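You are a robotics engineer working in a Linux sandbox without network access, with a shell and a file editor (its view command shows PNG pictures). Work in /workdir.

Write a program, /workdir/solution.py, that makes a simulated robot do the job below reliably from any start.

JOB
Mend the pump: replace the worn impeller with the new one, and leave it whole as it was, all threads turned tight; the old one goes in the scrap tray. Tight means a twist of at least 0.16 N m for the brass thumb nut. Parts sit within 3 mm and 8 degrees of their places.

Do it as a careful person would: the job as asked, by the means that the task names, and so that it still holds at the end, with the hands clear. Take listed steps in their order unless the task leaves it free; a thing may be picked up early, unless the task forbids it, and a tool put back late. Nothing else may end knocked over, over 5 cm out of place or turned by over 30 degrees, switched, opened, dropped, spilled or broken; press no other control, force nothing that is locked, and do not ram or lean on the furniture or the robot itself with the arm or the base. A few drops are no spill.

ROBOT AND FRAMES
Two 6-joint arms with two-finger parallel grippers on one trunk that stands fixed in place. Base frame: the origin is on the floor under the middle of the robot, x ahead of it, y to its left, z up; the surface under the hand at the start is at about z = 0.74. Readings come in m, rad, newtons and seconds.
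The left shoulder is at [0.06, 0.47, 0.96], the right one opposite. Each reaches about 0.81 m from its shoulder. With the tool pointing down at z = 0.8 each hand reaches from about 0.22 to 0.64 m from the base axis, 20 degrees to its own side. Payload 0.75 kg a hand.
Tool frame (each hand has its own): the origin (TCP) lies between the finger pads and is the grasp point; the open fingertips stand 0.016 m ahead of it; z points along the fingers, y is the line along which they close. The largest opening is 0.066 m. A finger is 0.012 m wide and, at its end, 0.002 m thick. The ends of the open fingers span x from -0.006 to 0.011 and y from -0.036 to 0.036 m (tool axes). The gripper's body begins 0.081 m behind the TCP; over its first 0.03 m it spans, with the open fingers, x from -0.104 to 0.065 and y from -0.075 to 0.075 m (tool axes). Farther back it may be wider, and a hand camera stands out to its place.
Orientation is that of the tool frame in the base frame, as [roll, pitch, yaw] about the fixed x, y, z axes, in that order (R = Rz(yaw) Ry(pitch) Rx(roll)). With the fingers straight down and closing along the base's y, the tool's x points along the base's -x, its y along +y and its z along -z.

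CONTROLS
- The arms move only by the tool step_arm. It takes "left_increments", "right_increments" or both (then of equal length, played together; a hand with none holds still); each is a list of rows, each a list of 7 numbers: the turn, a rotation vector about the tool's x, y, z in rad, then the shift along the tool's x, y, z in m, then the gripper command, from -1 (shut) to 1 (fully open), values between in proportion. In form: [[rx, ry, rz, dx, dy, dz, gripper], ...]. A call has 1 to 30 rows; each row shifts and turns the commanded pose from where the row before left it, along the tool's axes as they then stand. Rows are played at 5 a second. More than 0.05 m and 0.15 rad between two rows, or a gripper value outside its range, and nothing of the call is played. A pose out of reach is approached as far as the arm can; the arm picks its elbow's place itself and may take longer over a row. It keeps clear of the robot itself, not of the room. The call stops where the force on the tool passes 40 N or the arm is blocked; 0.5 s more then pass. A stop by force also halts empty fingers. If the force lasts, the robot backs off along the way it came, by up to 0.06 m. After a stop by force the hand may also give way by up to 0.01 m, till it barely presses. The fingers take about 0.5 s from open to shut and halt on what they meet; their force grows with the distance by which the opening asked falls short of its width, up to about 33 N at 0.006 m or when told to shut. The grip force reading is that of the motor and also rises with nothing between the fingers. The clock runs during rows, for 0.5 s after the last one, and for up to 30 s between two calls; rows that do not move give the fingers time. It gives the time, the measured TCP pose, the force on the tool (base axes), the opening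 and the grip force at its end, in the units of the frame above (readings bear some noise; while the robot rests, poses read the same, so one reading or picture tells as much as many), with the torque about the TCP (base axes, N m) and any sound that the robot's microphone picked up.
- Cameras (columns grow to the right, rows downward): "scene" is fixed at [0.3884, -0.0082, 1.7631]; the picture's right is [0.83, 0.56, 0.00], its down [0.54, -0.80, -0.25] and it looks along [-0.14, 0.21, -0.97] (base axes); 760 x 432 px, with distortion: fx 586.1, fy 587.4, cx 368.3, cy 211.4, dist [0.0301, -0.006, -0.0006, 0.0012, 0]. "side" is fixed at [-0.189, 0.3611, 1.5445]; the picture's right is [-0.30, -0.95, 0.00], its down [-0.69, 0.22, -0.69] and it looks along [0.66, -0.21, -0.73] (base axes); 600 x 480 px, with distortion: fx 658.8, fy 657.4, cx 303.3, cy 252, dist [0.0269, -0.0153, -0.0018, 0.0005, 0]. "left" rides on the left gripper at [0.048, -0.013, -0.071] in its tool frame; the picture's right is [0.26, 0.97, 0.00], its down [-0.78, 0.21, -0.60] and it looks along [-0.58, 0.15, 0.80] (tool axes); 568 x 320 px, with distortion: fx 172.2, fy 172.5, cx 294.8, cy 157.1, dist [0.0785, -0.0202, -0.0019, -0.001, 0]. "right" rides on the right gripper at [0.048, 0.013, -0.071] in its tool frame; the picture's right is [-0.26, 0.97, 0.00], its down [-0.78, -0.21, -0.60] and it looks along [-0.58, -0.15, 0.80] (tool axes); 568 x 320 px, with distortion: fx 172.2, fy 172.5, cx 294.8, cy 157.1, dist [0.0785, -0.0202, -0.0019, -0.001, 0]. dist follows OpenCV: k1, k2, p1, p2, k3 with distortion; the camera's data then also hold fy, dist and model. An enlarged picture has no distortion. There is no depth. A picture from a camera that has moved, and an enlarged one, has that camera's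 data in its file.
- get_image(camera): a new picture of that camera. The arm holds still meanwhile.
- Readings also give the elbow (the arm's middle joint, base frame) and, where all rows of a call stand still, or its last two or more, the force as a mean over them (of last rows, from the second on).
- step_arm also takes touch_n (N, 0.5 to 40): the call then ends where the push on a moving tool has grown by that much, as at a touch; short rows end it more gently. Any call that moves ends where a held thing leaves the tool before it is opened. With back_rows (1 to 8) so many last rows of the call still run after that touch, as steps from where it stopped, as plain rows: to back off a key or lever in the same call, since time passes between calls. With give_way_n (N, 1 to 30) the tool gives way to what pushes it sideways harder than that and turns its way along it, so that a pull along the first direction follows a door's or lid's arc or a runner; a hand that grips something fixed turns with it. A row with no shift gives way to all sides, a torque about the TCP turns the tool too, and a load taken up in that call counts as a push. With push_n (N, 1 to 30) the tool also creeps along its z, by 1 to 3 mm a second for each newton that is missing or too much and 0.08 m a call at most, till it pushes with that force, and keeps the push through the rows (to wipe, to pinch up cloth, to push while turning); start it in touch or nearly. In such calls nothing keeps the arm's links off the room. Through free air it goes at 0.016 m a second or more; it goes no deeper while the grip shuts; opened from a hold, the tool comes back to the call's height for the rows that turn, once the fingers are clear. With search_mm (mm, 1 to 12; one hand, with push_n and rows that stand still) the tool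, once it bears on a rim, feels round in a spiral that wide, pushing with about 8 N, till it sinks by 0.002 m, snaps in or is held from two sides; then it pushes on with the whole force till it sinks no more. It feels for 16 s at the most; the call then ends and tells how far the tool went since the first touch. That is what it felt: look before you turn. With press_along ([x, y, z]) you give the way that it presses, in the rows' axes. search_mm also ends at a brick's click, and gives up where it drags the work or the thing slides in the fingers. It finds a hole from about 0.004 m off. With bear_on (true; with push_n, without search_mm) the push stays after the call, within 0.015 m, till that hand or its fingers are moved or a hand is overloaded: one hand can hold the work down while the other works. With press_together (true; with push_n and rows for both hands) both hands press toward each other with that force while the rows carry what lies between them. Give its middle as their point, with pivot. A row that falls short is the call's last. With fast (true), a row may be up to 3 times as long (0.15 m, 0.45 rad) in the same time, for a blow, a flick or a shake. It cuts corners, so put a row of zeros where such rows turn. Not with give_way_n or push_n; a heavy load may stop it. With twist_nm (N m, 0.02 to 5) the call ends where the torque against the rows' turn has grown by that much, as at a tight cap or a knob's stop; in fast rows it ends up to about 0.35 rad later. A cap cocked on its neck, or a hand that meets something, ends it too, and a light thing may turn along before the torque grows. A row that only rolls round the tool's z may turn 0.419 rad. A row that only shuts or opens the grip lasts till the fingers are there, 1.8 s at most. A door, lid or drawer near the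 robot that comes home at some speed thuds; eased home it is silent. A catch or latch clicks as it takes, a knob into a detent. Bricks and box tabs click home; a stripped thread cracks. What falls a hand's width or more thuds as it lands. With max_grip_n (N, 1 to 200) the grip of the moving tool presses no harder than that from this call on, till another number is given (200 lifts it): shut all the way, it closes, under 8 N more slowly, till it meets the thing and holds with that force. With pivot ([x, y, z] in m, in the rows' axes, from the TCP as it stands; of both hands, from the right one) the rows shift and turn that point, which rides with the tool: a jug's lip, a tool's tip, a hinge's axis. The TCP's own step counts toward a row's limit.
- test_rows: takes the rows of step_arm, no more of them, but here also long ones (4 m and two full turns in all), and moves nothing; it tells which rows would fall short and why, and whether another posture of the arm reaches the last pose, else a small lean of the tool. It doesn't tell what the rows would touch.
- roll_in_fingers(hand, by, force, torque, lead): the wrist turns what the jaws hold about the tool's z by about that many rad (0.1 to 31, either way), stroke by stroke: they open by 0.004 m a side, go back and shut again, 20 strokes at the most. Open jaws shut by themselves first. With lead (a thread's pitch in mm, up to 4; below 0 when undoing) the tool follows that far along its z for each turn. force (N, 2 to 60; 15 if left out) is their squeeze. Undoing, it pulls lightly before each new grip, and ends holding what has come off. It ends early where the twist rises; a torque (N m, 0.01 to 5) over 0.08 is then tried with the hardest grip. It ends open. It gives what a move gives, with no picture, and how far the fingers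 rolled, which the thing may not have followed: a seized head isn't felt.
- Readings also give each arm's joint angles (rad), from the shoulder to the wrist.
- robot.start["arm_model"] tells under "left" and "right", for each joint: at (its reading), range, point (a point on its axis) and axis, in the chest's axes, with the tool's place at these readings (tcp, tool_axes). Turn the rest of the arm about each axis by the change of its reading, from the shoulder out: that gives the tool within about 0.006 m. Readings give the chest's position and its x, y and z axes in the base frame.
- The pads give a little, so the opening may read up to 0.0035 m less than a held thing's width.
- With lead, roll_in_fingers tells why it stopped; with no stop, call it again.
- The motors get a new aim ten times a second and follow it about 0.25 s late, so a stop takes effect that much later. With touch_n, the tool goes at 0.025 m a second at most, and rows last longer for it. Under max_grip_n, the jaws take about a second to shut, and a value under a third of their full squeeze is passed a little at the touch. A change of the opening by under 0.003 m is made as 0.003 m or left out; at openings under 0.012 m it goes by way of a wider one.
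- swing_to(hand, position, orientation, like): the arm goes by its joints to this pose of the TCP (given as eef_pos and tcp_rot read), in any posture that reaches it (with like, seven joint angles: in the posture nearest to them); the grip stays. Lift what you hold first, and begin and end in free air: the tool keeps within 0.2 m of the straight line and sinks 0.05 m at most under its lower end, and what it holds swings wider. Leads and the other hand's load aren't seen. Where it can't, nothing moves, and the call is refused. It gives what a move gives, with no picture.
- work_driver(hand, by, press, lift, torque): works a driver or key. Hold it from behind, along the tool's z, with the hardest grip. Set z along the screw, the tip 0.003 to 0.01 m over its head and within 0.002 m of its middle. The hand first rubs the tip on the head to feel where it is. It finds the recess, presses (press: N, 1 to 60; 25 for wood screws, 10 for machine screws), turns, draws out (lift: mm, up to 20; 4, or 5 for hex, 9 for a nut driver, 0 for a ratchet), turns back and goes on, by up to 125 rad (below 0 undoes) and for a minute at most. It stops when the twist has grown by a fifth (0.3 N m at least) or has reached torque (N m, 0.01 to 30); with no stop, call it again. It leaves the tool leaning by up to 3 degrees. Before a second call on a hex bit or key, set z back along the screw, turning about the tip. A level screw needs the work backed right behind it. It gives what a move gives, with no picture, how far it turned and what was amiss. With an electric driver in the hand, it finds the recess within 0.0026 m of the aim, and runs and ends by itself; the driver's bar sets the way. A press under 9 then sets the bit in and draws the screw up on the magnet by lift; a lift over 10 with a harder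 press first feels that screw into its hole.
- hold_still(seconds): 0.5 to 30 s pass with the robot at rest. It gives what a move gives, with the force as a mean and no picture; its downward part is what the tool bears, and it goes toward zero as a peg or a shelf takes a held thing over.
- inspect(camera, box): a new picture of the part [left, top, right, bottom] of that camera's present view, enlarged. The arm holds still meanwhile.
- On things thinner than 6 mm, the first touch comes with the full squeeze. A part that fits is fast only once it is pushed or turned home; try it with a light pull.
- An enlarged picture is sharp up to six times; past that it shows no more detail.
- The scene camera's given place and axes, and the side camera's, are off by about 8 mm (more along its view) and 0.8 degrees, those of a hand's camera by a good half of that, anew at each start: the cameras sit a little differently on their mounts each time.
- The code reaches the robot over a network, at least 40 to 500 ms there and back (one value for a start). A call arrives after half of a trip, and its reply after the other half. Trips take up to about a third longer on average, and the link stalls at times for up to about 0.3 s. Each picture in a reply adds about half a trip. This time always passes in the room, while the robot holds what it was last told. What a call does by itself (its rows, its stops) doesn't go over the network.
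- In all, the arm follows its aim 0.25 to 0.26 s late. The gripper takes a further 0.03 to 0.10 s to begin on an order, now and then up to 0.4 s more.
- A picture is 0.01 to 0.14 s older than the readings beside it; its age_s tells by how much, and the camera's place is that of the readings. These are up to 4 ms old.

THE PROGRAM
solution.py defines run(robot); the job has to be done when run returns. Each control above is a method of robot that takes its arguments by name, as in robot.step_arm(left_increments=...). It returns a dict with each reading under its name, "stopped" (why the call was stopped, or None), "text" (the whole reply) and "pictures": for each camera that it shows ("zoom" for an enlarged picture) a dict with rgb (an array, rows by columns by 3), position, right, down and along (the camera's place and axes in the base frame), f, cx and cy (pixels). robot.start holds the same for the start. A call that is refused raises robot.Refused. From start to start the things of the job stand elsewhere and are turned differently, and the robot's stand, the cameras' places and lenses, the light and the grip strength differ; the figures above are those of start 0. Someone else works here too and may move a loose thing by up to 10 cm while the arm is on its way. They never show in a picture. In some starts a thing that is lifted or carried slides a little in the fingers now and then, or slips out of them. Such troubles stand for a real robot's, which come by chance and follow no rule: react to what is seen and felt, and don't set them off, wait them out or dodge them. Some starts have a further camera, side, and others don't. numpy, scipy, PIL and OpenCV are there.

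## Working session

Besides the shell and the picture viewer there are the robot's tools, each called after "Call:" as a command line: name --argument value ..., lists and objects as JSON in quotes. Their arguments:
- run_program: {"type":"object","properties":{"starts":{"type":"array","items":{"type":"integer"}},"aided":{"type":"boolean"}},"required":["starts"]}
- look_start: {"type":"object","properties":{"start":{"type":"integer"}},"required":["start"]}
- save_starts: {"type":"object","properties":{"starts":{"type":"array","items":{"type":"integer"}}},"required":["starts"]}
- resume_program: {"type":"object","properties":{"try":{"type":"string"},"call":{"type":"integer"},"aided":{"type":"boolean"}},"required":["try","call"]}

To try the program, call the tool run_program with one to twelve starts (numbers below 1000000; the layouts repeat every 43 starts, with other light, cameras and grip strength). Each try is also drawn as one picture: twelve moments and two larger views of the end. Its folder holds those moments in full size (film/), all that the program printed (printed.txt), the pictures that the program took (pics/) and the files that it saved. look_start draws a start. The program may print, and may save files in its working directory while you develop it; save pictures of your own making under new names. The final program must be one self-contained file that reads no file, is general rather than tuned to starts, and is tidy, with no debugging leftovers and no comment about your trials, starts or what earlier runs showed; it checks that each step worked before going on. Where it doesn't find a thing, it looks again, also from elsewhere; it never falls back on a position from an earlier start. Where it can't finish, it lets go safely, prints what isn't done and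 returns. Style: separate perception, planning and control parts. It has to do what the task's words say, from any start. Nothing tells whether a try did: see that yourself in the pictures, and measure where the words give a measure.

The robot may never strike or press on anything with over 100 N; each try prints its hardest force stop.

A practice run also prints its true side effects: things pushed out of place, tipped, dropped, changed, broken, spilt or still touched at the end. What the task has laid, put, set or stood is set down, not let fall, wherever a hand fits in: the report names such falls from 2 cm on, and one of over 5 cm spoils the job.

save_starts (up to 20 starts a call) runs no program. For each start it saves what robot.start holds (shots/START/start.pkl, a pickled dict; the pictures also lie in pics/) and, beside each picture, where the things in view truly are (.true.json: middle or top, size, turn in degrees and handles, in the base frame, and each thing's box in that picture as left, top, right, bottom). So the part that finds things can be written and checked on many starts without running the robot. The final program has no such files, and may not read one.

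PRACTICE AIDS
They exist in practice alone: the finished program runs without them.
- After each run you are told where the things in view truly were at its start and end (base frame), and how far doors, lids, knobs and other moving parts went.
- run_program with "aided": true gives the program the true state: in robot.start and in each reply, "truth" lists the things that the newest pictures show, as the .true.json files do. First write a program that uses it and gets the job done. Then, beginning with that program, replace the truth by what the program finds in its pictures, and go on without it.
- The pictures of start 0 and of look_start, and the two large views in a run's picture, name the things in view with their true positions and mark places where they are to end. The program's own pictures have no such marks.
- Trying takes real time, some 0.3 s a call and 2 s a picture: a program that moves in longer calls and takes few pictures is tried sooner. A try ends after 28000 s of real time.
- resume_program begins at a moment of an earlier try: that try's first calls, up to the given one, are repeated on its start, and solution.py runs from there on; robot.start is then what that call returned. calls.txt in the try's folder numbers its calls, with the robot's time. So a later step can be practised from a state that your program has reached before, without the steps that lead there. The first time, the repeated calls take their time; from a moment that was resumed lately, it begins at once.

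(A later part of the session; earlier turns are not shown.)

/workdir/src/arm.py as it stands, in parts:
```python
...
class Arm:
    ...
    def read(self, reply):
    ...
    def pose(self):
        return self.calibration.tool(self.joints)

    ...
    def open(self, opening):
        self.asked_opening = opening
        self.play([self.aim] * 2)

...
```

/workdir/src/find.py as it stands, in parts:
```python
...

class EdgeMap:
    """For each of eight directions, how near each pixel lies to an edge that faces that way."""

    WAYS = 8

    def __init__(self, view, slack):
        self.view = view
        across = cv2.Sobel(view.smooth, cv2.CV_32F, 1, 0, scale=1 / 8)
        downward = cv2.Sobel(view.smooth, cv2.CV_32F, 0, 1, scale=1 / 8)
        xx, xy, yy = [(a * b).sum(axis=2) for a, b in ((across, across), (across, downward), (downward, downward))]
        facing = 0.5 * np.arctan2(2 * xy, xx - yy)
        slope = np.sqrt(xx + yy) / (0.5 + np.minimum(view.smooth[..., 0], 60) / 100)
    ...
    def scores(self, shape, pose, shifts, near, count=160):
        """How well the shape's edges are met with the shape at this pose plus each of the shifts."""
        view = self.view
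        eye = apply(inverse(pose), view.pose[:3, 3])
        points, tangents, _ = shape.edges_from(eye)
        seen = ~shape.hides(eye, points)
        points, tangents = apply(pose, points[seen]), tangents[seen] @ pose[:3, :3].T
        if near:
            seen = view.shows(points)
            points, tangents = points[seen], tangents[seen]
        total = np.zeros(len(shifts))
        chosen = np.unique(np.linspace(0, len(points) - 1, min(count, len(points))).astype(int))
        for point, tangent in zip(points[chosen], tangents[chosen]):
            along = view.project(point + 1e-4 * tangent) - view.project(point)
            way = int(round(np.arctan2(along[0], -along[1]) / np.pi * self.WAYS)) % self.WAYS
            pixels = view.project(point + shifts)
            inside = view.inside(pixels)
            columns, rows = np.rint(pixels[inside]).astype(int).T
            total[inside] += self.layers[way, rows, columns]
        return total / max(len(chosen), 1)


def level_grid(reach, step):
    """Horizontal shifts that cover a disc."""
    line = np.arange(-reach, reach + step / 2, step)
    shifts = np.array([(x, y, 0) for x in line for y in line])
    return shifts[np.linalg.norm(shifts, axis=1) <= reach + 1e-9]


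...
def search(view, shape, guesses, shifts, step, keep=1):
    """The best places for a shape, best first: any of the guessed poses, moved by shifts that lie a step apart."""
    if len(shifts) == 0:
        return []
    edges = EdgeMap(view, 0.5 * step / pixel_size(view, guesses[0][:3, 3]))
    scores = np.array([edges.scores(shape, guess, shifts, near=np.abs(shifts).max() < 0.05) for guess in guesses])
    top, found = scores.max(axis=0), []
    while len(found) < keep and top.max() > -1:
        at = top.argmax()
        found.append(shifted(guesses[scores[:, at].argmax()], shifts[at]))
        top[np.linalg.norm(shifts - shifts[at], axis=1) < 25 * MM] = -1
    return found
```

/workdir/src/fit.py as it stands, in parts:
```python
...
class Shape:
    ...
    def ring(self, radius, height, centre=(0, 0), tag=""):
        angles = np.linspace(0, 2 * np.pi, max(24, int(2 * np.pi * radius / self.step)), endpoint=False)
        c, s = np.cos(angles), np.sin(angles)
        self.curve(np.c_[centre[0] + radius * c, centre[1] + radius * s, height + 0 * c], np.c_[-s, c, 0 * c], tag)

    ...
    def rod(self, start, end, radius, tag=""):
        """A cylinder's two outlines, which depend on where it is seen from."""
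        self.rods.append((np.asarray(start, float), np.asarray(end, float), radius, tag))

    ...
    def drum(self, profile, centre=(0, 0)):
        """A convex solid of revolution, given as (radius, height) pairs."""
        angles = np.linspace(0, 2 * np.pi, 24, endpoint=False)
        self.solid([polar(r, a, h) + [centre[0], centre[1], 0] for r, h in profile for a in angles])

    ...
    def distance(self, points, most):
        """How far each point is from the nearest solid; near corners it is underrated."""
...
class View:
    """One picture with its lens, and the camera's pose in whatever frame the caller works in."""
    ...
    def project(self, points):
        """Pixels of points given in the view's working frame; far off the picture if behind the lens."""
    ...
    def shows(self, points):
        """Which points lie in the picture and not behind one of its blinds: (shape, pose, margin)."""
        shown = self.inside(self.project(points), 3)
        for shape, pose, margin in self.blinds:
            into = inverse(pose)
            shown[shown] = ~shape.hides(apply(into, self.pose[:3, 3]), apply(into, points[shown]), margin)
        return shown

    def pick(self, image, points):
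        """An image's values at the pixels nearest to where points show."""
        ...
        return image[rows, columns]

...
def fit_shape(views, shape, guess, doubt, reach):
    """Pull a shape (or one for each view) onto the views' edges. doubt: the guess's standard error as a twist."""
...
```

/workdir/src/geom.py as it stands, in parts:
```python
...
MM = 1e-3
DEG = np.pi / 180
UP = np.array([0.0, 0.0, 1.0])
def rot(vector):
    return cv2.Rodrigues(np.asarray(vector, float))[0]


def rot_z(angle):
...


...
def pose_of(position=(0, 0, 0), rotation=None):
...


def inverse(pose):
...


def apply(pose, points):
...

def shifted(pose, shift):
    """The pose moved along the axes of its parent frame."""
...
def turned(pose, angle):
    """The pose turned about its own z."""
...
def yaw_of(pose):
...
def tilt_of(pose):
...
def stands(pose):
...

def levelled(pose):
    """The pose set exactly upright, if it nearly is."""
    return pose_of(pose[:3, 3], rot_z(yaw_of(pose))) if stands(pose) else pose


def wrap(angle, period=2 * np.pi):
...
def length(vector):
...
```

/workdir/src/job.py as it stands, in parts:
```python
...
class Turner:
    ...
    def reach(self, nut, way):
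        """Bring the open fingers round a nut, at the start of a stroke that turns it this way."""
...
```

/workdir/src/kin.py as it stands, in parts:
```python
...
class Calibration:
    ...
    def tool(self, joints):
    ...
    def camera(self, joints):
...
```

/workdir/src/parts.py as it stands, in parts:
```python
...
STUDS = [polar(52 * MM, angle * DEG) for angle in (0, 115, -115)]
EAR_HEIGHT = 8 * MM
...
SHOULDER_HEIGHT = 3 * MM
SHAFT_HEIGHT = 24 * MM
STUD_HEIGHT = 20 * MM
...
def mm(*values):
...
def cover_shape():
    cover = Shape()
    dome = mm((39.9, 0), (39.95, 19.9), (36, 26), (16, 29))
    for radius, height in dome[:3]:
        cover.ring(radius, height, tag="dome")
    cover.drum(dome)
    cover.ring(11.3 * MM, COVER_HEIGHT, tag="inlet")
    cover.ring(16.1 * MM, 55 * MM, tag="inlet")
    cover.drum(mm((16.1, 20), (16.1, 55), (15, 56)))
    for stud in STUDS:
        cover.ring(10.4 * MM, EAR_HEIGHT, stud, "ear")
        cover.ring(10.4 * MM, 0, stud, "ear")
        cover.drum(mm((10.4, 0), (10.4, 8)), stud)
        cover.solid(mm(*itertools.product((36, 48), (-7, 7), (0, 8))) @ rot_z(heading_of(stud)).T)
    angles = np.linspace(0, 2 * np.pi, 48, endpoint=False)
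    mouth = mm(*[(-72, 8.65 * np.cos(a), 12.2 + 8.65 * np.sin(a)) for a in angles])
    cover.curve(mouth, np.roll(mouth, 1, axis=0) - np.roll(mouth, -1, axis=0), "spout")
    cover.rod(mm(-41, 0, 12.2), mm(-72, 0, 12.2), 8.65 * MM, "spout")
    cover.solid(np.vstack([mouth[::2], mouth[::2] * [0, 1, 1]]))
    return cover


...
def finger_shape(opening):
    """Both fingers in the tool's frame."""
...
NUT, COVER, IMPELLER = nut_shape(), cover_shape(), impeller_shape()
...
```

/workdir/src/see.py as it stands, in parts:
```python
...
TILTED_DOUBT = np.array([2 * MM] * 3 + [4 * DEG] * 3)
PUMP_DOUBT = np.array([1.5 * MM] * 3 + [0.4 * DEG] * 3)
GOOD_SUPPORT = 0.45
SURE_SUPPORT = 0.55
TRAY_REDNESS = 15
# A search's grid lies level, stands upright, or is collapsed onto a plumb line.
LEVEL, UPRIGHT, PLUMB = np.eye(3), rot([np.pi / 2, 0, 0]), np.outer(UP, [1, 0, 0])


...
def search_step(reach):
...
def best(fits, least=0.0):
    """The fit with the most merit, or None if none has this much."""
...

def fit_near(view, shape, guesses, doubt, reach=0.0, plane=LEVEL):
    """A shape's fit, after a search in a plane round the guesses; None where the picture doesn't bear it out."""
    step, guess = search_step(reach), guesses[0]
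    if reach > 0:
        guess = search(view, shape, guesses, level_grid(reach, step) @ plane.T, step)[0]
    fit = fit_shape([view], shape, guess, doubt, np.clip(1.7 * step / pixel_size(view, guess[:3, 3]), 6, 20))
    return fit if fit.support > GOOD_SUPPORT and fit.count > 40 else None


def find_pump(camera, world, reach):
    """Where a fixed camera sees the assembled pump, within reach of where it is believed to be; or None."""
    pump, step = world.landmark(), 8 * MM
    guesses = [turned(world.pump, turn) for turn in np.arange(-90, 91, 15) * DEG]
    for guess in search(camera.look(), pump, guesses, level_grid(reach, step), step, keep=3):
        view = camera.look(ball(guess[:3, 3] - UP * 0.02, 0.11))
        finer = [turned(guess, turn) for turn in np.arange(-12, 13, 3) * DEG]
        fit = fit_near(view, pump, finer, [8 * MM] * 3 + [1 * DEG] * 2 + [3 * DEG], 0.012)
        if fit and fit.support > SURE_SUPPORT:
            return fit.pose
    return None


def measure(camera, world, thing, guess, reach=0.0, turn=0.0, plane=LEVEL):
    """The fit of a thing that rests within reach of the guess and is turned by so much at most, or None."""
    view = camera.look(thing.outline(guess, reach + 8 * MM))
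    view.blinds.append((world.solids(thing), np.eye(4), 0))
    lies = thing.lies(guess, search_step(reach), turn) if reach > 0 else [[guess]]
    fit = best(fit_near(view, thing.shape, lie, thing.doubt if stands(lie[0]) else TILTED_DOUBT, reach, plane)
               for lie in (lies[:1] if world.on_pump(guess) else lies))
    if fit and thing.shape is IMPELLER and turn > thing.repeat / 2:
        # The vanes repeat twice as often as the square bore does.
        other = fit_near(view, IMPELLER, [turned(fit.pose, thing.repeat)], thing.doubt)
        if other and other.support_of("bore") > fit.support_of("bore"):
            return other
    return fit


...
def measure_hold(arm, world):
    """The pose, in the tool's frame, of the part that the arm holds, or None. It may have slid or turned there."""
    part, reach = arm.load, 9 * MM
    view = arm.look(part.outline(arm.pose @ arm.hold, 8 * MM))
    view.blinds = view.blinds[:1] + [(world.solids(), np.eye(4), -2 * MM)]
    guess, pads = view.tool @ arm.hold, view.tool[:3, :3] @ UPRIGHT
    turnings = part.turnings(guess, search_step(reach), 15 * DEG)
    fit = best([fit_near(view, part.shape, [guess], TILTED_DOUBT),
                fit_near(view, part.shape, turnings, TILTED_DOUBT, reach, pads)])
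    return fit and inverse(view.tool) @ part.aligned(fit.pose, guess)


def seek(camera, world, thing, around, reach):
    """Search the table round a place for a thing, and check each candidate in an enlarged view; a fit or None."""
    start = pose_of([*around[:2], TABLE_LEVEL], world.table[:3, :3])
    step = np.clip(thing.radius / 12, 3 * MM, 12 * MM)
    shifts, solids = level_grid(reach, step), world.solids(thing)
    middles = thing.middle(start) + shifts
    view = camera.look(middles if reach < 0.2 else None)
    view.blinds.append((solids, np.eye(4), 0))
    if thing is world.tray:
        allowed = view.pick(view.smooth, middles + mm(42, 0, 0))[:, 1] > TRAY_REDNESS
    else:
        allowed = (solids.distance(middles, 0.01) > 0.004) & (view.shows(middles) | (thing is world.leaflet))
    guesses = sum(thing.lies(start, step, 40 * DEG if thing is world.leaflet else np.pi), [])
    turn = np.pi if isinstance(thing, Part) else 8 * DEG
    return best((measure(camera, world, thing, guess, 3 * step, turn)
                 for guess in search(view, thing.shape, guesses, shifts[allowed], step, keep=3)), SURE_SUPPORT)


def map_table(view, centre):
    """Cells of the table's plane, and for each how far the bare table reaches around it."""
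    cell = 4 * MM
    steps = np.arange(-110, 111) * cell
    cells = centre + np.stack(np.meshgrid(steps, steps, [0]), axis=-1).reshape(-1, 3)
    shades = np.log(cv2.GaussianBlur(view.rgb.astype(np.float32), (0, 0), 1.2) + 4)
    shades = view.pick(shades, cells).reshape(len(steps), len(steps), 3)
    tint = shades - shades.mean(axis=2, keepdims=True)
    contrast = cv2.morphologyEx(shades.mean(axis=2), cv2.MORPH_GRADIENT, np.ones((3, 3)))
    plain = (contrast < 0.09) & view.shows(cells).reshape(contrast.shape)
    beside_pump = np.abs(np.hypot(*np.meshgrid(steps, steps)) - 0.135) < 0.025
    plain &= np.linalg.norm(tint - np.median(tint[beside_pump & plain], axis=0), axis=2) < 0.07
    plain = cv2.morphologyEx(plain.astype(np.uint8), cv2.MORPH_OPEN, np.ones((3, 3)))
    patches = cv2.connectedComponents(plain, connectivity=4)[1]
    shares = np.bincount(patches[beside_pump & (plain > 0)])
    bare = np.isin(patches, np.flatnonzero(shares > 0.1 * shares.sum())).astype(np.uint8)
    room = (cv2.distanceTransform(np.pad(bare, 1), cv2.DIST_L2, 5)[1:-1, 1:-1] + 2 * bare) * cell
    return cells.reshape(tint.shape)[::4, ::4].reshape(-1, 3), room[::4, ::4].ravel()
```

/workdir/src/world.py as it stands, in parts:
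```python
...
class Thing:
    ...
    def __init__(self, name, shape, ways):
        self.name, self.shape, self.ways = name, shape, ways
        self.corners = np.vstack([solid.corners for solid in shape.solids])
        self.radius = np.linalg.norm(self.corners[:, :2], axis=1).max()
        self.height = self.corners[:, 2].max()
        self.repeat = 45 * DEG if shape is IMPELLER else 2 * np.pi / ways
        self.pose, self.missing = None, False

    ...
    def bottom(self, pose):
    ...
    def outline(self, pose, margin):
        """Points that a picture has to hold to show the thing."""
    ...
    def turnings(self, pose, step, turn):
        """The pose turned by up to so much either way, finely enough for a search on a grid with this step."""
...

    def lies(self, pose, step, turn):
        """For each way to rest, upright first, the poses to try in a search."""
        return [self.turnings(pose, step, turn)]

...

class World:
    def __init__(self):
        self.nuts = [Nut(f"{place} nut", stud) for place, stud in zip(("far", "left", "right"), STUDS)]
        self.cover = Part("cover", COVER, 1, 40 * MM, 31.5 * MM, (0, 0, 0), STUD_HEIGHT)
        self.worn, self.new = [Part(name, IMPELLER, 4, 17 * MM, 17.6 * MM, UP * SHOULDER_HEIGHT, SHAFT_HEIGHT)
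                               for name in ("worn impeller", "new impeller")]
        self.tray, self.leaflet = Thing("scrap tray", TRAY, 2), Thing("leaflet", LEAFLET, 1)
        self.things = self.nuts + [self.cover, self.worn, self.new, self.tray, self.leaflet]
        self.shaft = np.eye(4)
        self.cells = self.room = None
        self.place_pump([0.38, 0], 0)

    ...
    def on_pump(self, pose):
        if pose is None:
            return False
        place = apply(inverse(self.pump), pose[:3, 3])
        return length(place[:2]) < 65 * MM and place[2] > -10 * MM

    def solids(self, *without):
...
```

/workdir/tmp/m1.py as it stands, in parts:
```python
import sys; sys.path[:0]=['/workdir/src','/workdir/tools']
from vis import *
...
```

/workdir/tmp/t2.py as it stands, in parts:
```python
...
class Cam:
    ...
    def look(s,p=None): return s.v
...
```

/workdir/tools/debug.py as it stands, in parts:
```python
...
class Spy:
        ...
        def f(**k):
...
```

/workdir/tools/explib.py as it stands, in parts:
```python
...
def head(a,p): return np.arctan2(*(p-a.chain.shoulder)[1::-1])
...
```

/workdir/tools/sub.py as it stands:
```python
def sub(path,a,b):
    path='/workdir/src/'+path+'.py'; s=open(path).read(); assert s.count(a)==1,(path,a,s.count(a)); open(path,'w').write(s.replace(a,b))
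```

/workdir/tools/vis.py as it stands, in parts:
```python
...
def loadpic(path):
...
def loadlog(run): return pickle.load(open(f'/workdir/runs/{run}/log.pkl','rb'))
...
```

```bash
cd /workdir && grep -l "calibrate False" runs/02[6-9]*/log.txt; grep -c "sight_pump False" runs/02[6-9]*/log.txt | grep -v ":0"; grep -h -A1 "> sight_pump" runs/02[6-9]*/log.txt | grep fit | awk '{print $5}' | sort | uniq -c | head -20; cat tools/resume.py; cat tools/build.py
```

```text
runs/029_start35/log.txt
runs/027_start32/log.txt:1
runs/029_start35/log.txt:4
      1 0.38
      2 0.41
      1 0.42
      1 0.44
      1 0.66
      4 0.67
      2 0.68
      4 0.69
      4 0.70
     20 0.71
     24 0.72
     25 0.73
     39 0.74
     59 0.75
     71 0.76
     75 0.77
     67 0.78
     54 0.79
     40 0.80
      7 0.81
"""resume.py RUN STEP : writes tmp/state.py (append it after tools/debug.py) and prints the call to resume from"""
import sys,pickle,base64,glob,zlib
run=glob.glob('/workdir/runs/*'+sys.argv[1])[-1]; d=pickle.load(open(run+'/log.pkl','rb'))
call,state=[(c,pickle.loads(s)) for c,s in d['ck'].items() if pickle.loads(s)['step']>=int(sys.argv[2])][0]
blob=base64.b64encode(zlib.compress(pickle.dumps(dict(start=d['start'],state=state,call=call))))
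open('/workdir/tmp/state.py','w').write('import base64,zlib\nRESUME=pickle.loads(zlib.decompress(base64.b64decode(%r)))\nfor _p in RESUME["start"]["pictures"].values(): _p["rgb"]=np.zeros(_p["rgb"],np.uint8)\n'%blob)
print(run,'step',state['step'],'call',call)
import sys,re
mods=sys.argv[1:]
out=[]
for m in mods:
    s=open(m if m.endswith('.py') else f'/workdir/src/{m}.py').read()
    s=re.sub(r'(?m)^from (geom|fit|parts|find|kin|arm|plan|see|job|world) import \*\n','',s).strip('\n')
    out.append(s)
open('/workdir/solution.py','w').write('\n\n\n'.join(out)+'\n')
```

```bash
cd /workdir && for r in 34 36 40; do python tools/lg.py 029_start$r | grep -A14 "SOUND DROP cover" | cut -c1-150; done; python tools/lg.py 029_start38 777 803 | cut -c1-150 | tail -32
```

```text
   SOUND DROP cover from [436. 102. 898.] r 106 [([0.481, 0.129, 0.771], 123)]
   !! set_down Mishap dropped
  !! deliver Mishap dropped
 !! bring Mishap dropped
> back_off  #715
> find  cover #718
 > stow  #718
  > travel  left [276.7 508.2 1060.0 y10 t180.0] 0.02 #718
 > seek scene  cover [0.436 0.101 0.74 ] 0.15 #720
  fit 80 cover sup 0.25 n 1066 m 0.26  [496.4 133.7 737.6 y-88 t0.6] moved [ 0.3  1.1 -2.4  0.6  0.1 -0.7]
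  fit 81 cover sup 0.19 n 678 m 0.25  [547.5 65.2 739.5 y164 t0.1] moved [ 1.6  0.6 -0.5  0.1 -0.   0.2]
  fit 82 cover sup 0.18 n 1078 m 0.18  [524.8 123.8 741.7 y-7 t0.6] moved [0.  0.2 1.7 0.6 0.3 0.2]
 < seek None 12s
 > seek side  cover [0.436 0.101 0.74 ] 0.15 #724
  fit 83 cover sup 0.28 n 638 m 0.30  [533.3 146.7 738.9 y-115 t0.6] moved [ 1.   0.5 -1.1  0.3 -0.6  1.1]
   SOUND DROP cover from [453. 185. 903.] r 72 [([0.418, 0.23, 0.769], 125)]
   !! set_down Mishap dropped
  !! deliver Mishap dropped
 !! bring Mishap dropped
> back_off  #603
> find  cover #606
 > stow  #606
  > travel  left [276.7 508.2 1060.0 y10 t180.0] 0.02 #606
 > seek scene  cover [0.453 0.185 0.74 ] 0.15 #608
  fit 91 cover sup 0.34 n 1102 m 0.34  [449.7 243.7 740.0 y-1 t0.3] moved [-0.3  0.7  0.   0.3 -0.1  1.5]
  fit 92 cover sup 0.32 n 993 m 0.32  [446.9 237.9 737.1 y126 t0.2] moved [ 1.4  1.  -2.9  0.1 -0.2 -1.9]
  fit 93 cover sup 0.31 n 872 m 0.32  [468.5 223.0 736.9 y97 t1.0] moved [ 1.9  1.1 -3.1 -0.4 -0.9 -0.4]
 < seek None 12s
 > travel  left [405.9 266.9 877.3 y-60 t162.0] 0.025 #612
 > seek left  cover [0.453 0.185 0.74 ] 0.15 #614
   SOUND DROP cover from [468. 185. 891.] r 122 [([0.46, 0.204, 0.769], 125)]
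   !! set_down Mishap dropped
  !! deliver Mishap dropped
 !! bring Mishap dropped
> back_off  #515
> find  cover #518
 > stow  #518
  > travel  left [276.7 508.2 1060.0 y10 t180.0] 0.02 #518
 > seek scene  cover [0.469 0.186 0.74 ] 0.15 #520
  fit 85 cover sup 0.28 n 849 m 0.30  [472.2 196.9 738.9 y123 t1.0] moved [-0.9  0.7 -1.1  0.1  1.  -2.2]
  fit 86 cover sup 0.34 n 424 m 0.35  [466.1 136.1 740.4 y34 t0.6] moved [-1.  -1.1  0.4  0.1 -0.5  0.9]
  fit 87 cover sup 0.39 n 490 m 0.37  [514.5 120.0 741.2 y88 t0.2] moved [-2.4  0.9  1.2 -0.2 -0.   0.8]
 < seek None 13s
 > travel  left [421.4 268.4 877.3 y-60 t162.0] 0.025 #524
 > seek left  cover [0.469 0.186 0.74 ] 0.15 #526
   SOUND DROP worn impeller from [382.  25. 882.] r 32 [([0.389, 0.021, 0.869], 29)]
   !! lay_in_tray Mishap dropped
  !! deliver Mishap dropped
 !! bring Mishap dropped
> back_off  #779
> find  worn impeller #782
 > travel  right [319.9 40.9 922.8 y15 t153.0] 0.025 #782
 fit 136 imp sup 0.36 n 580 m 0.36 bore 0.28 [358.6 52.8 852.7 y-9 t0.8] moved [-10.1  -1.2   8.2   0.6  -0.5   2.4]
 > travel  right [344.9 -34.8 919.5 y75 t135.0] 0.025 #785
 fit 137 imp sup 0.37 n 590 m 0.37 bore 0.14 [365.1 48.5 846.1 y15 t0.5] moved [-3.6 -5.5  1.6 -0.5  0.   5.5]
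 > travel  left [346.3 76.4 935.9 y-45 t171.0] 0.025 #788
  > stow  #788
   > travel  right [276.7 -508.2 1060.0 y-10 t180.0] 0.02 #788
 fit 138 imp sup 0.31 n 624 m 0.31 bore 0.37 [365.4 56.3 854.4 y0 t0.6] moved [-3.4  2.3  5.4 -0.5  0.4  1.1]
 > travel  left [352.1 116.2 904.6 y-75 t135.0] 0.025 #793
 fit 139 imp sup 0.47 n 586 m 0.47 bore 0.25 [366.0 63.7 848.1 y-3 t0.8] moved [-2.7  9.7  3.6  0.8  0.   2.9]
> bring  worn impeller #796
 > carry  worn impeller False #796
 < carry Carry(2.338 right [-0.3 -1.1 34.8 y75 t155.0] 0.0176 True None)
 > pick  worn impeller Carry(2.338 right [-0.3 -1.1 34.8 y75 t155.0] 0.0176 True None) #796
  > travel  right [365.6 62.6 928.0 y72 t155.0] 0.02 #797
   > stow  #797
    > travel  left [276.7 508.2 1060.0 y10 t180.0] 0.02 #797
  > locate  right worn impeller 0.018 3.142 #802
   fit 140 imp sup 0.31 n 620 m 0.31 bore 0.20 [365.1 54.7 847.6 y16 t0.7] moved [ 0.6 -0.  -0.6 -0.6 -0.1  1.8]
   !! locate Mishap the worn impeller is not where it was
  !! pick Mishap the worn impeller is not where it was
 !! bring Mishap the worn impeller is not where it was
> back_off  #803
```

```bash
cd /workdir && python tools/lg.py 029_start49 783 800 | grep -E "fit|seek|find" | cut -c1-120; python tools/lg.py 029_start44 414 440 | grep -E "fit |seek|find" | cut -c1-120 | head -8;  python tools/lg.py 029_start37 653 705 | grep -E "fit |seek|find" | cut -c1-120 | head -12; python tools/lg.py 029_start36 612 640 | grep -E "fit |seek|find" | cut -c1-120 | head -12; python tools/lg.py 029_start34 724 760 | grep -E "fit |seek|find" | cut -c1-120 | head -16
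```

```text
> find  new impeller #788
 fit 240 imp sup 0.39 n 587 m 0.39 bore 0.21 [393.5 116.7 853.5 y10 t1.0] moved [-8.6  7.4  9.   0.7  0.7  5. ]
 fit 241 imp sup 0.48 n 573 m 0.48 bore 0.34 [410.8 118.3 849.0 y6 t1.6] moved [ 8.7  9.   4.5  1.2 -1.1  0.7]
   fit 242 imp sup 0.40 n 659 m 0.40 bore 0.17 [400.5 105.4 858.3 y-13 t0.7] moved [-1.3 -0.9  9.3 -0.7  0.  -1.4]
> find  left nut #419
 fit 60 nut sup 0.35 n 183 m 0.35  [348.4 200.3 854.3 y0 t0.2] moved [ 2.7  2.4 -4.2  0.1  0.2  0.1]
 fit 61 nut sup 0.25 n 223 m 0.25  [344.2 197.5 874.8 y0 t0.6] moved [-1.5 -0.4  1.3 -0.6 -0.   0.1]
 fit 62 nut sup 0.18 n 172 m 0.21  [350.7 198.8 846.0 y-0 t0.2] moved [ 5.   0.9 -3.5 -0.  -0.1 -0. ]
 fit 63 nut sup 0.08 n 115 m 0.21  [349.5 197.6 846.7 y0 t0.2] moved [ 3.8 -0.3 -2.8  0.   0.2  0. ]
 > seek scene  left nut [0.372 0.205 0.74 ] 0.15 #436
  fit 64 nut sup 0.45 n 63 m 0.39  [392.1 231.4 739.3 y0 t0.1] moved [-2.  -1.7 -0.7  0.1 -0.   0. ]
  fit 65 nut sup 0.58 n 91 m 0.44  [378.5 249.0 747.1 y-47 t75.9] moved [ 1.2 -0.6  0.1 -1.7 -1.2  1. ]
> find  cover #658
 fit 230 cover sup 0.49 n 901 m 0.49  [416.0 90.9 854.6 y-5 t2.1] moved [-3.  -1.4  4.1  0.1 -2.1 -0.5]
   fit 231 cover sup 0.49 n 854 m 0.48  [418.1 91.3 852.8 y-3 t3.0] moved [ 0.6 -1.1 -1.8  1.1 -2.8 -0.8]
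   fit 232 cover sup 0.46 n 858 m 0.45  [419.0 92.8 852.4 y-2 t0.6] moved [-0.7  0.  -0.4 -0.3  0.5  1.1]
    fit 233 cover sup 0.44 n 658 m 0.42  [418.7 93.2 850.3 y-2 t0.9] moved [-0.3  0.4 -2.1  0.7  0.7  0.2]
> find  cover #684
 fit 234 cover sup 0.43 n 794 m 0.42  [418.3 94.1 856.8 y-6 t1.4] moved [-0.8  1.8  4.8  0.6 -1.3 -0.2]
 fit 235 cover sup 0.40 n 769 m 0.40  [419.2 89.6 847.7 y-6 t1.1] moved [ 0.2 -2.6  0.2  1.  -0.5 -2.1]
 fit 236 cover sup 0.46 n 787 m 0.45  [417.9 92.3 845.3 y1 t1.7] moved [-1.1  0.1  0.8 -0.7 -1.5  0.9]
   fit 237 cover sup 0.42 n 883 m 0.42  [418.2 86.4 848.0 y-3 t1.1] moved [ 0.3  1.6  2.7 -0.4 -1.   0.7]
> find  cover #705
 > seek left  cover [0.453 0.185 0.74 ] 0.15 #614
  fit 94 cover sup 0.16 n 355 m 0.27  [344.9 94.9 739.2 y105 t0.1] moved [ 3.7  1.5 -0.8  0.  -0.1  7.7]
  fit 95 cover sup 0.26 n 839 m 0.27  [454.3 209.8 740.0 y122 t0.2] moved [-0.3 -0.  -0.  -0.1 -0.2  3.4]
  fit 96 cover sup 0.23 n 760 m 0.25  [480.1 201.9 741.2 y101 t0.6] moved [-1.7  1.2  1.2 -0.1  0.5 -1.1]
 < seek None 11s
 > seek right  cover [0.453 0.185 0.74 ] 0.15 #623
  fit 97 cover sup 0.24 n 571 m 0.28  [485.2 307.9 737.3 y60 t0.4] moved [ 2.   1.4 -2.7  0.3  0.3  0.1]
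  fit 98 cover sup 0.30 n 439 m 0.33  [442.1 232.7 735.9 y133 t0.6] moved [ 4.2  3.3 -4.1 -0.3 -0.6  2.2]
  fit 99 cover sup 0.26 n 628 m 0.28  [492.1 319.4 740.6 y60 t0.4] moved [-0.2 -0.6  0.6 -0.2  0.4  0.1]
 < seek None 11s
 > seek scene  cover [0.703 0.185 0.74 ] 0.15 #630
  fit 100 cover sup 0.32 n 496 m 0.34  [724.6 167.1 740.7 y-72 t0.2] moved [ 2.  -0.4  0.7  0.  -0.2  1.1]
 > seek side  cover [0.436 0.101 0.74 ] 0.15 #724
  fit 83 cover sup 0.28 n 638 m 0.30  [533.3 146.7 738.9 y-115 t0.6] moved [ 1.   0.5 -1.1  0.3 -0.6  1.1]
  fit 84 cover sup 0.33 n 561 m 0.34  [498.4 144.6 738.5 y-150 t0.7] moved [ 2.4  1.4 -1.5 -0.1 -0.7 -1.2]
  fit 85 cover sup 0.34 n 432 m 0.34  [520.6 114.6 740.0 y20 t0.8] moved [0.3 0.2 0.  0.5 0.6 0.8]
 < seek None 12s
 > seek left  cover [0.436 0.101 0.74 ] 0.15 #730
  fit 86 cover sup 0.28 n 839 m 0.28  [479.1 40.3 738.4 y-107 t0.7] moved [ 1.2 -1.6 -1.6 -0.5  0.5 -2.8]
  fit 87 cover sup 0.28 n 649 m 0.29  [498.0 60.3 742.3 y54 t0.4] moved [-1.1  1.7  2.3 -0.2  0.4  1.6]
  fit 88 cover sup 0.30 n 579 m 0.31  [526.1 83.2 740.1 y-44 t0.6] moved [ 1.4 -1.1  0.1 -0.4 -0.5  1.2]
 < seek None 11s
 > seek right  cover [0.436 0.101 0.74 ] 0.15 #739
  fit 89 cover sup 0.39 n 452 m 0.37  [497.4 175.5 737.9 y50 t0.9] moved [ 1.4  2.1 -2.1 -0.8  0.4  0.1]
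  fit 90 cover sup 0.43 n 406 m 0.39  [526.8 151.1 740.1 y132 t0.6] moved [ 0.5  0.4  0.1  0.5 -0.3 -0.3]
  fit 91 cover sup 0.44 n 303 m 0.38  [499.3 146.8 739.8 y59 t0.2] moved [-1.3 -2.4 -0.2  0.2  0.1 -0. ]
 < seek None 11s
 > seek scene  cover [0.686 0.101 0.74 ] 0.15 #746
```

```bash
cd /workdir && python tools/fits.py 029_start36 3 1 91r 95r 98r && cp tmp/v.png tmp/a1.png && python tools/fits.py 029_start38 3 1 136r 137r 139r && cp tmp/v.png tmp/a2.png && python tools/fits.py 029_start44 3 1 60r 61r 62r && cp tmp/v.png tmp/a3.png && python tools/fits.py 029_start37 3 1 230r 231r 235r && cp tmp/v.png tmp/a4.png && python -c "
import cv2,numpy as np
ims=[cv2.imread(f'tmp/a{k}.png') for k in (1,2,3,4)]
ims=[cv2.resize(i,(1704,int(i.shape[0]*1704/i.shape[1])),interpolation=cv2.INTER_AREA) for i in ims]
cv2.imwrite('tmp/v.png',np.vstack(ims))"
```

```text
(no output)
```

View /workdir/tmp/v.png

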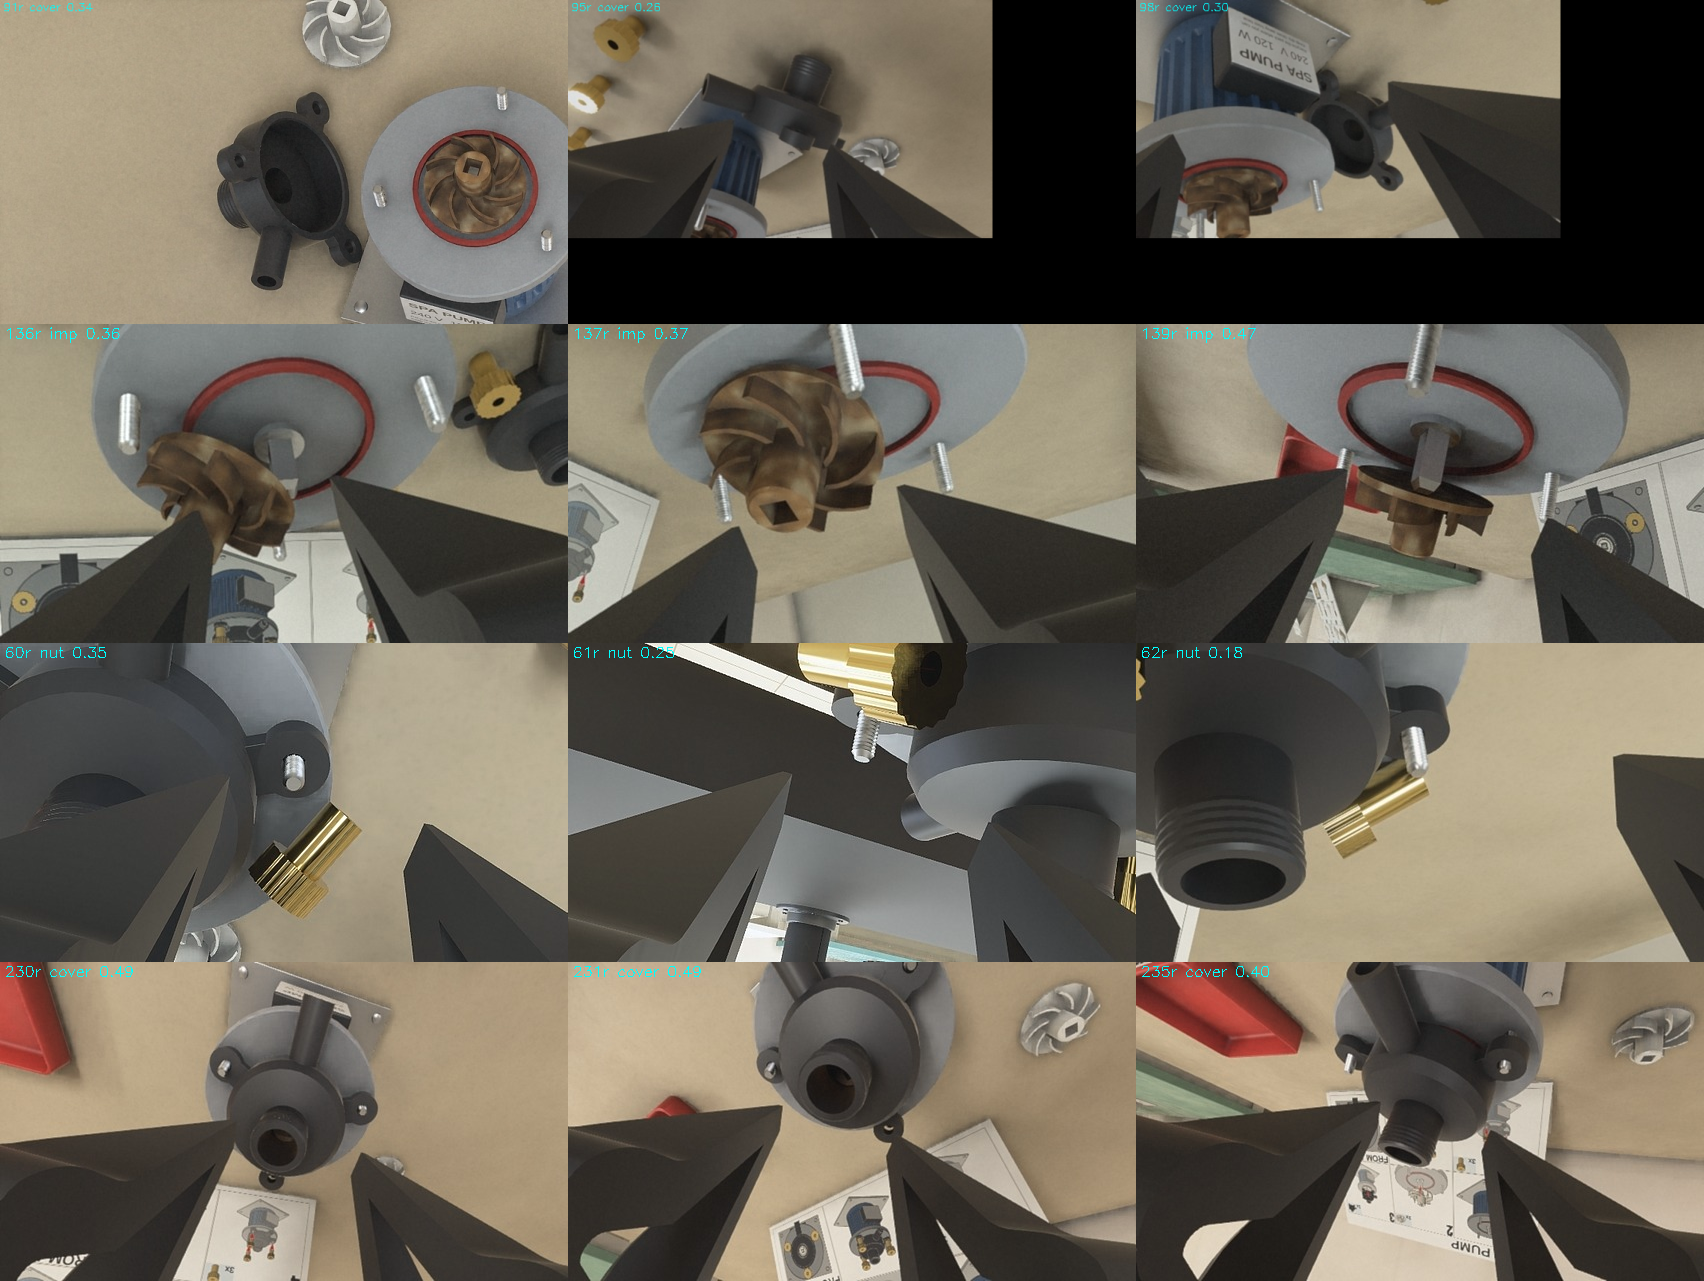

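```bash
cd /workdir && cp -r src old/src_029
cat > tmp/ed.py <<'EOF'
import sys; sys.path.insert(0,'/workdir/tools')
from sub import sub
# ---- find
sub('find','''        total = np.zeros(len(shifts))
        chosen = np.unique(np.linspace(0, len(points) - 1, min(count, len(points))).astype(int))
        for point, tangent in zip(points[chosen], tangents[chosen]):
            along = view.project(point + 1e-4 * tangent) - view.project(point)
            way = int(round(np.arctan2(along[0], -along[1]) / np.pi * self.WAYS)) % self.WAYS
''','''        along = view.project(points + 1e-4 * tangents) - view.project(points)
        ways = np.rint(np.arctan2(along[:, 0], -along[:, 1]) / np.pi * self.WAYS).astype(int) % self.WAYS
        chosen = np.unique(np.linspace(0, len(points) - 1, min(count, len(points))).astype(int))
        total = np.zeros(len(shifts))
        for point, way in zip(points[chosen], ways[chosen]):
''')
sub('find','''def level_grid(reach, step):
    """Horizontal shifts that cover a disc."""
    line = np.arange(-reach, reach + step / 2, step)
    shifts = np.array([(x, y, 0) for x in line for y in line])
    return shifts[np.linalg.norm(shifts, axis=1) <= reach + 1e-9]
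''','''def grid(reach, step, axes=LEVEL):
    """Shifts along some axes, a step apart and no longer than reach."""
    steps = np.array(list(itertools.product(np.arange(-reach, reach + step / 2, step), repeat=len(axes))))
    return steps[np.linalg.norm(steps, axis=1) <= reach + 1e-9] @ axes
''')
sub('find','''---


class EdgeMap''','''---

SPACE = np.eye(3)
LEVEL, PLUMB = SPACE[:2], SPACE[2:]


class EdgeMap''')
sub('find','''    top, found = scores.max(axis=0), []
    while len(found) < keep and top.max() > -1:
        at = top.argmax()
        found.append(shifted(guesses[scores[:, at].argmax()], shifts[at]))
        top[np.linalg.norm(shifts - shifts[at], axis=1) < 25 * MM] = -1
''','''    axes, found = np.array(guesses)[:, :3, 2], []
    while len(found) < keep and scores.max() > -1:
        guess, at = np.unravel_index(scores.argmax(), scores.shape)
        found.append(shifted(guesses[guess], shifts[at]))
        scores[np.ix_(axes @ axes[guess] > np.cos(25 * DEG), np.linalg.norm(shifts - shifts[at], axis=1) < 25 * MM)] = -1
''')
# ---- see
sub('see','''# A search's grid lies level, stands upright, or is collapsed onto a plumb line.
LEVEL, UPRIGHT, PLUMB = np.eye(3), rot([np.pi / 2, 0, 0]), np.outer(UP, [1, 0, 0])
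''','')
sub('see','''reach=0.0, plane=LEVEL):
    """A shape's fit, after a search in a plane round''','''reach=0.0, axes=LEVEL):
    """A shape's fit, after a search along some axes round''')
sub('see','level_grid(reach, step) @ plane.T','grid(reach, step, axes)')
sub('see','guesses, level_grid(reach, step), step, keep=3','guesses, grid(reach, step), step, keep=3')
sub('see','view.tool[:3, :3] @ UPRIGHT','view.tool[:3, [0, 2]].T')
sub('see','level_grid(reach, step), world','grid(reach, step), world')
sub('see','turn=0.0, plane=LEVEL','turn=0.0, axes=LEVEL')
sub('see','TILTED_DOUBT, reach, plane)','TILTED_DOUBT, reach, axes)')
sub('see','''def find_pump(''','''def measure_mount(arm):
    """The camera's pose in the tool's frame, from pictures of the fingers at three openings; or None."""
    views, shapes = [], []
    for opening in mm(20, 44, 66):
        arm.open(opening)
        views.append(arm.look(apply(arm.pose, mm((0, -52, 15), (0, 52, 15), (15, 0, -15), (-10, 0, 20)))))
        views[-1].pose, views[-1].blinds = np.eye(4), []
        shapes.append(finger_shape(arm.opening))
    guesses = [shifted(inverse(arm.read_mount), shift * [1, 1, 2]) for shift in grid(12 * MM, 4 * MM, SPACE)]
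    fit = best((fit_shape(views, shapes, guess, MOUNT_DOUBT, 24) for guess in guesses), SURE_SUPPORT)
    return fit and inverse(fit.pose)


def find_pump(''')
sub('see','GOOD_SUPPORT = 0.45','MOUNT_DOUBT = np.array([6 * MM] * 3 + [0.6 * DEG] * 3)\nGOOD_SUPPORT = 0.45')
EOF
python tmp/ed.py; sed -i 's/level_grid/grid/' tmp/*.py tools/*.py 2>/dev/null; grep -n "grid(" src/*.py | cut -c1-150
```

```text
src/find.py:55:def grid(reach, step, axes=LEVEL):
src/see.py:56:        guess = search(view, shape, guesses, grid(reach, step, axes), step)[0]
src/see.py:69:    guesses = [shifted(inverse(arm.read_mount), shift * [1, 1, 2]) for shift in grid(12 * MM, 4 * MM, SPACE)]
src/see.py:78:    for guess in search(camera.look(), pump, guesses, grid(reach, step), step, keep=3):
src/see.py:135:    shifts, solids = grid(reach, step), world.solids(thing)
src/see.py:153:    cells = centre + np.stack(np.meshgrid(steps, steps, [0]), axis=-1).reshape(-1, 3)
src/see.py:159:    beside_pump = np.abs(np.hypot(*np.meshgrid(steps, steps)) - 0.135) < 0.025
```

```bash
cd /workdir && cat > tmp/ed.py <<'EOF'
import sys; sys.path.insert(0,'/workdir/tools')
from sub import sub
import re
s=open('src/see.py').read()
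a=s.index('def measure_mount'); b=s.index('def find_pump')
s=s[:a]+'''def fit_mount(views, openings, given):
    """The camera's pose in the tool's frame, from its views of the fingers at these openings; or None."""
    for view in views:
        view.pose, view.blinds = np.eye(4), []
    shapes = [finger_shape(opening) for opening in openings]
    guesses = [shifted(inverse(given), shift * [1, 1, 2]) for shift in grid(12 * MM, 4 * MM, SPACE)]
    fit = best((fit_shape(views, shapes, guess, MOUNT_DOUBT, 24) for guess in guesses), SURE_SUPPORT)
    return fit and inverse(fit.pose)


'''+s[b:]
a=s.index('def measure(camera'); b=s.index('    if fit and thing.shape is IMPELLER')
s=s[:a]+'''def measure(camera, world, thing, guess, reach=0.0, turn=0.0, axes=LEVEL):
    """The fit of a thing that rests within reach of the guess and is turned by so much at most, or None."""
    view = camera.look(thing.outline(guess, reach + 8 * MM))
    view.blinds.append((world.solids(thing), np.eye(4), 0))
    lies = [thing.turnings(guess, search_step(reach), turn) if reach > 0 else [guess]]
    if reach > 0 and not world.on_pump(guess):
        lies += thing.topplings(guess)
    fit = best(fit_near(view, thing.shape, lie, TILTED_DOUBT if tilt_of(lie[0]) else thing.doubt, reach, axes)
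               for lie in lies)
'''+s[b:]
a=s.index('def seek('); b=s.index('def map_table')
s=s[:a]+'''def seek(camera, world, thing, around, reach):
    """Search round a place on the table or the pump, and check each candidate in an enlarged view; a fit or None."""
    start, solids = pose_of(around, world.table[:3, :3]), world.solids(thing)
    step = np.clip(thing.radius / 12, 3 * MM, 12 * MM)
    heights = mm(0, 12, 24, 36) if world.on_pump(start) else [0.0]
    shifts = np.vstack([grid(reach, step) + UP * height for height in heights])
    middles = apply(start, UP * 0.6 * thing.height) + shifts
    view = camera.look(middles if reach < 0.2 else None)
    view.blinds.append((solids, np.eye(4), 0))
    if thing is world.tray:
        allowed = view.pick(view.smooth, middles + mm(42, 0, 0))[:, 1] > TRAY_REDNESS
    else:
        allowed = (solids.distance(middles, 0.01) > 0.002) & (view.shows(middles) | (thing is world.leaflet))
    guesses, keep, turn = thing.turnings(start, step, 40 * DEG if thing is world.leaflet else np.pi), 3, 8 * DEG
    if isinstance(thing, Part):
        turn = np.pi
        if thing.pose is not None:
            guesses, keep = guesses + [shifted(pose, around) for pose in thing.tumbles()], 8
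    return best((measure(camera, world, thing, guess, 3 * step, turn)
                 for guess in search(view, thing.shape, guesses, shifts[allowed], step, keep)), SURE_SUPPORT)


'''+s[b:]
open('src/see.py','w').write(s)

s=open('src/world.py').read()
a=s.index('    def lies(self, pose, step, turn):\n        """For each'); b=s.index('class World')
s=s[:a]+'''    def topplings(self, pose):
        """For each way in which a light touch may leave the thing lying, the poses to try in a search."""
        return []

    def aligned(self, pose, like):
        """Of the poses in which the thing is the same as in this one, the one that is turned most like another."""
        turn = yaw_of(inverse(pose) @ like)
        return turned(pose, turn - wrap(turn, 2 * np.pi / self.ways))


class Part(Thing):
    """A part of the pump, which slides onto a peg. Its seat and the peg's top are given in the pump's frame.

    Upright, it is gripped at its grip level; fallen, across one of its knobs, whose axes are parallel to its own.
    From a tilt of less than tipping_tilt it falls upright; fallen, it lies at about lying_tilt.
    """

    doubt = np.array([3 * MM] * 3 + [0.5 * DEG] * 2 + [5 * DEG])
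    tipping_tilt, lying_tilt = 50 * DEG, 130 * DEG

    def __init__(self, name, shape, ways, seat, peg_top):
        super().__init__(name, shape, ways)
        self.seat, self.peg_top = pose_of(seat), peg_top
        self.dropped = False

    def resting(self, rotation):
        """The pose in which the part, turned like this, rests with its middle over the origin."""
        middle = rotation[:, 2] * self.height / 2
        return pose_of([-middle[0], -middle[1], -(self.corners @ rotation[2]).min()], rotation)

    def tilted(self, tilt):
        """Poses in which it rests over the origin with this tilt, toward all sides."""
        headings = np.linspace(0, 2 * np.pi, int(28 * np.sin(tilt)) + 1, endpoint=False)
        return [self.resting(rot_z(heading) @ rot([0, tilt, 0])) for heading in headings]

    def tumbles(self):
        return [pose for tilt in np.linspace(0, np.pi, 15)[1:] for pose in self.tilted(tilt)]


class Cover(Part):
    grip_level, grip_width = 40 * MM, 31.5 * MM
    knobs, knob_width = [stud + UP * EAR_HEIGHT / 2 for stud in STUDS], 20 * MM

    def __init__(self):
        super().__init__("cover", COVER, 1, (0, 0, 0), STUD_HEIGHT)


class Impeller(Part):
    grip_level, grip_width = 17 * MM, 17.6 * MM
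    knobs, knob_width = [UP * 3 * MM], 54.8 * MM

    def __init__(self, name):
        super().__init__(name, IMPELLER, 4, UP * SHOULDER_HEIGHT, SHAFT_HEIGHT)
        self.repeat = 45 * DEG

    def aligned(self, pose, like):
        return super().aligned(pose, like) if tilt_of(pose) < self.tipping_tilt else spun_like(pose, like)


class Nut(Part):
    """A thumb nut. It is top-heavy, and may as well lie with its foot down or up, or stand on its head."""

    grip_level, grip_width = 22 * MM, 21.6 * MM
    knobs, knob_width = [UP * 27 * MM], grip_width
    tipping_tilt, lying_tilt = 15 * DEG, 85 * DEG

    def __init__(self, name, stud):
        super().__init__(name, NUT, 24, stud + UP * EAR_HEIGHT, STUD_HEIGHT)
        self.turns_on_stud = 6.6

    def topplings(self, pose):
        spot = [*self.middle(pose)[:2], self.bottom(pose)]
        return [[shifted(lying, spot) for lying in self.tilted(tilt * DEG)] for tilt in (0, 78, 90, 180)]

    def aligned(self, pose, like):
        return spun_like(pose, like)


'''+s[b:]
s=s.replace('''        self.cover = Part("cover", COVER, 1, 40 * MM, 31.5 * MM, (0, 0, 0), STUD_HEIGHT)
        self.worn, self.new = [Part(name, IMPELLER, 4, 17 * MM, 17.6 * MM, UP * SHOULDER_HEIGHT, SHAFT_HEIGHT)
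                               for name in ("worn impeller", "new impeller")]
''','''        self.cover, self.worn, self.new = Cover(), Impeller("worn impeller"), Impeller("new impeller")
''')
s=s.replace('45 * DEG if shape is IMPELLER else 2 * np.pi / ways','2 * np.pi / ways')
s=s.replace('''        return length(place[:2]) < 65 * MM and place[2] > -10 * MM
''','''        return length(place[:2]) < 85 * MM and place[2] > -25 * MM

    def on_peg(self, part):
        return stands(part.pose) and length(apply(inverse(self.pump @ part.seat), part.pose[:3, 3])[:2]) < 5 * MM
''')
open('src/world.py','w').write(s)
sub('geom','''def levelled(pose):
    """The pose set exactly upright, if it nearly is."""
    return pose_of(pose[:3, 3], rot_z(yaw_of(pose))) if stands(pose) else pose
''','''def levelled(pose, within=6 * DEG):
    """The pose set exactly upright, if it nearly is."""
    return pose_of(pose[:3, 3], rot_z(yaw_of(pose))) if tilt_of(pose) < within else pose


def spun_like(pose, like):
    """The pose turned about its own z to be as much like another as it can."""
    return turned(pose, yaw_of(inverse(pose) @ like))
''')
sub('see','TILTED_DOUBT if tilt_of(lie[0]) else thing.doubt','thing.doubt if tilt_of(lie[0]) < DEG else TILTED_DOUBT')
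sub('parts','''    cover.drum(dome)
''','''    cover.ring(35 * MM, 0, tag="dome")
    cover.rod(mm(0, 0, 0), mm(0, 0, 20), 40 * MM, "dome")
    cover.drum(dome)
''')
sub('parts','''    cover.drum(mm((16.1, 20)''','''    cover.rod(mm(0, 0, 29), mm(0, 0, 55), 16.1 * MM, "inlet")
    cover.drum(mm((16.1, 20)''')
EOF
python tmp/ed.py
cat > tmp/f1.py <<'EOF'
# offline: seek fallen parts in logged pictures
import sys; sys.path[:0]=['/workdir/src','/workdir/tools']
from vis import *
import see
from see import *
import time,glob,re
def world_of(run,call):
    D=loadlog(run); d=[pickle.loads(s) for c,s in D['ck'].items() if c<=call][-1]
    w=World(); vars(w).update(d['world'])
    for t,(p,m,n) in zip(w.things,d['things']): t.pose=p
    return w,d,D
class Cam:
    def __init__(s,path,corr): s.path,s.corr=path,corr
    def look(s,p=None):
        v=View(loadpic(s.path)); v.pose=s.corr@v.given_pose; return v
def pic_after(run,call,cam='scene'):
    n=[l.split() for l in open(f'runs/{run}/calls.txt')]
    return sorted(glob.glob(f'runs/{run}/pics/*png'))
if __name__=='__main__':
    for run,call in (('029_start34',720),('029_start36',608),('029_start40',520),('029_start44',436)):
        print(run,[(os.path.basename(f),round(json.load(open(f[:-4]+'.json'))['f']),round(json.load(open(f[:-4]+'.json'))['position'][2],2)) for f in pic_after(run,call) if call<=int(os.path.basename(f).split('_')[0])<call+14]) if (os:=__import__('os')) else 0
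EOF
python tmp/f1.py; ls runs/029_start36/pics | wc -l; ls runs/029_start36/pics | tail -5
```

```text
029_start34 [('730_zoom.png', 559, 0.96)]
029_start36 [('611_zoom.png', 405, 1.0), ('619_zoom.png', 562, 0.95)]
029_start40 [('521_zoom.png', 436, 1.01), ('529_zoom.png', 606, 0.96)]
029_start44 [('446_zoom.png', 621, 1.0), ('449_zoom.png', 467, 1.01)]
326
787_zoom.png
788_zoom.json
788_zoom.png
789_zoom.json
789_zoom.png
```

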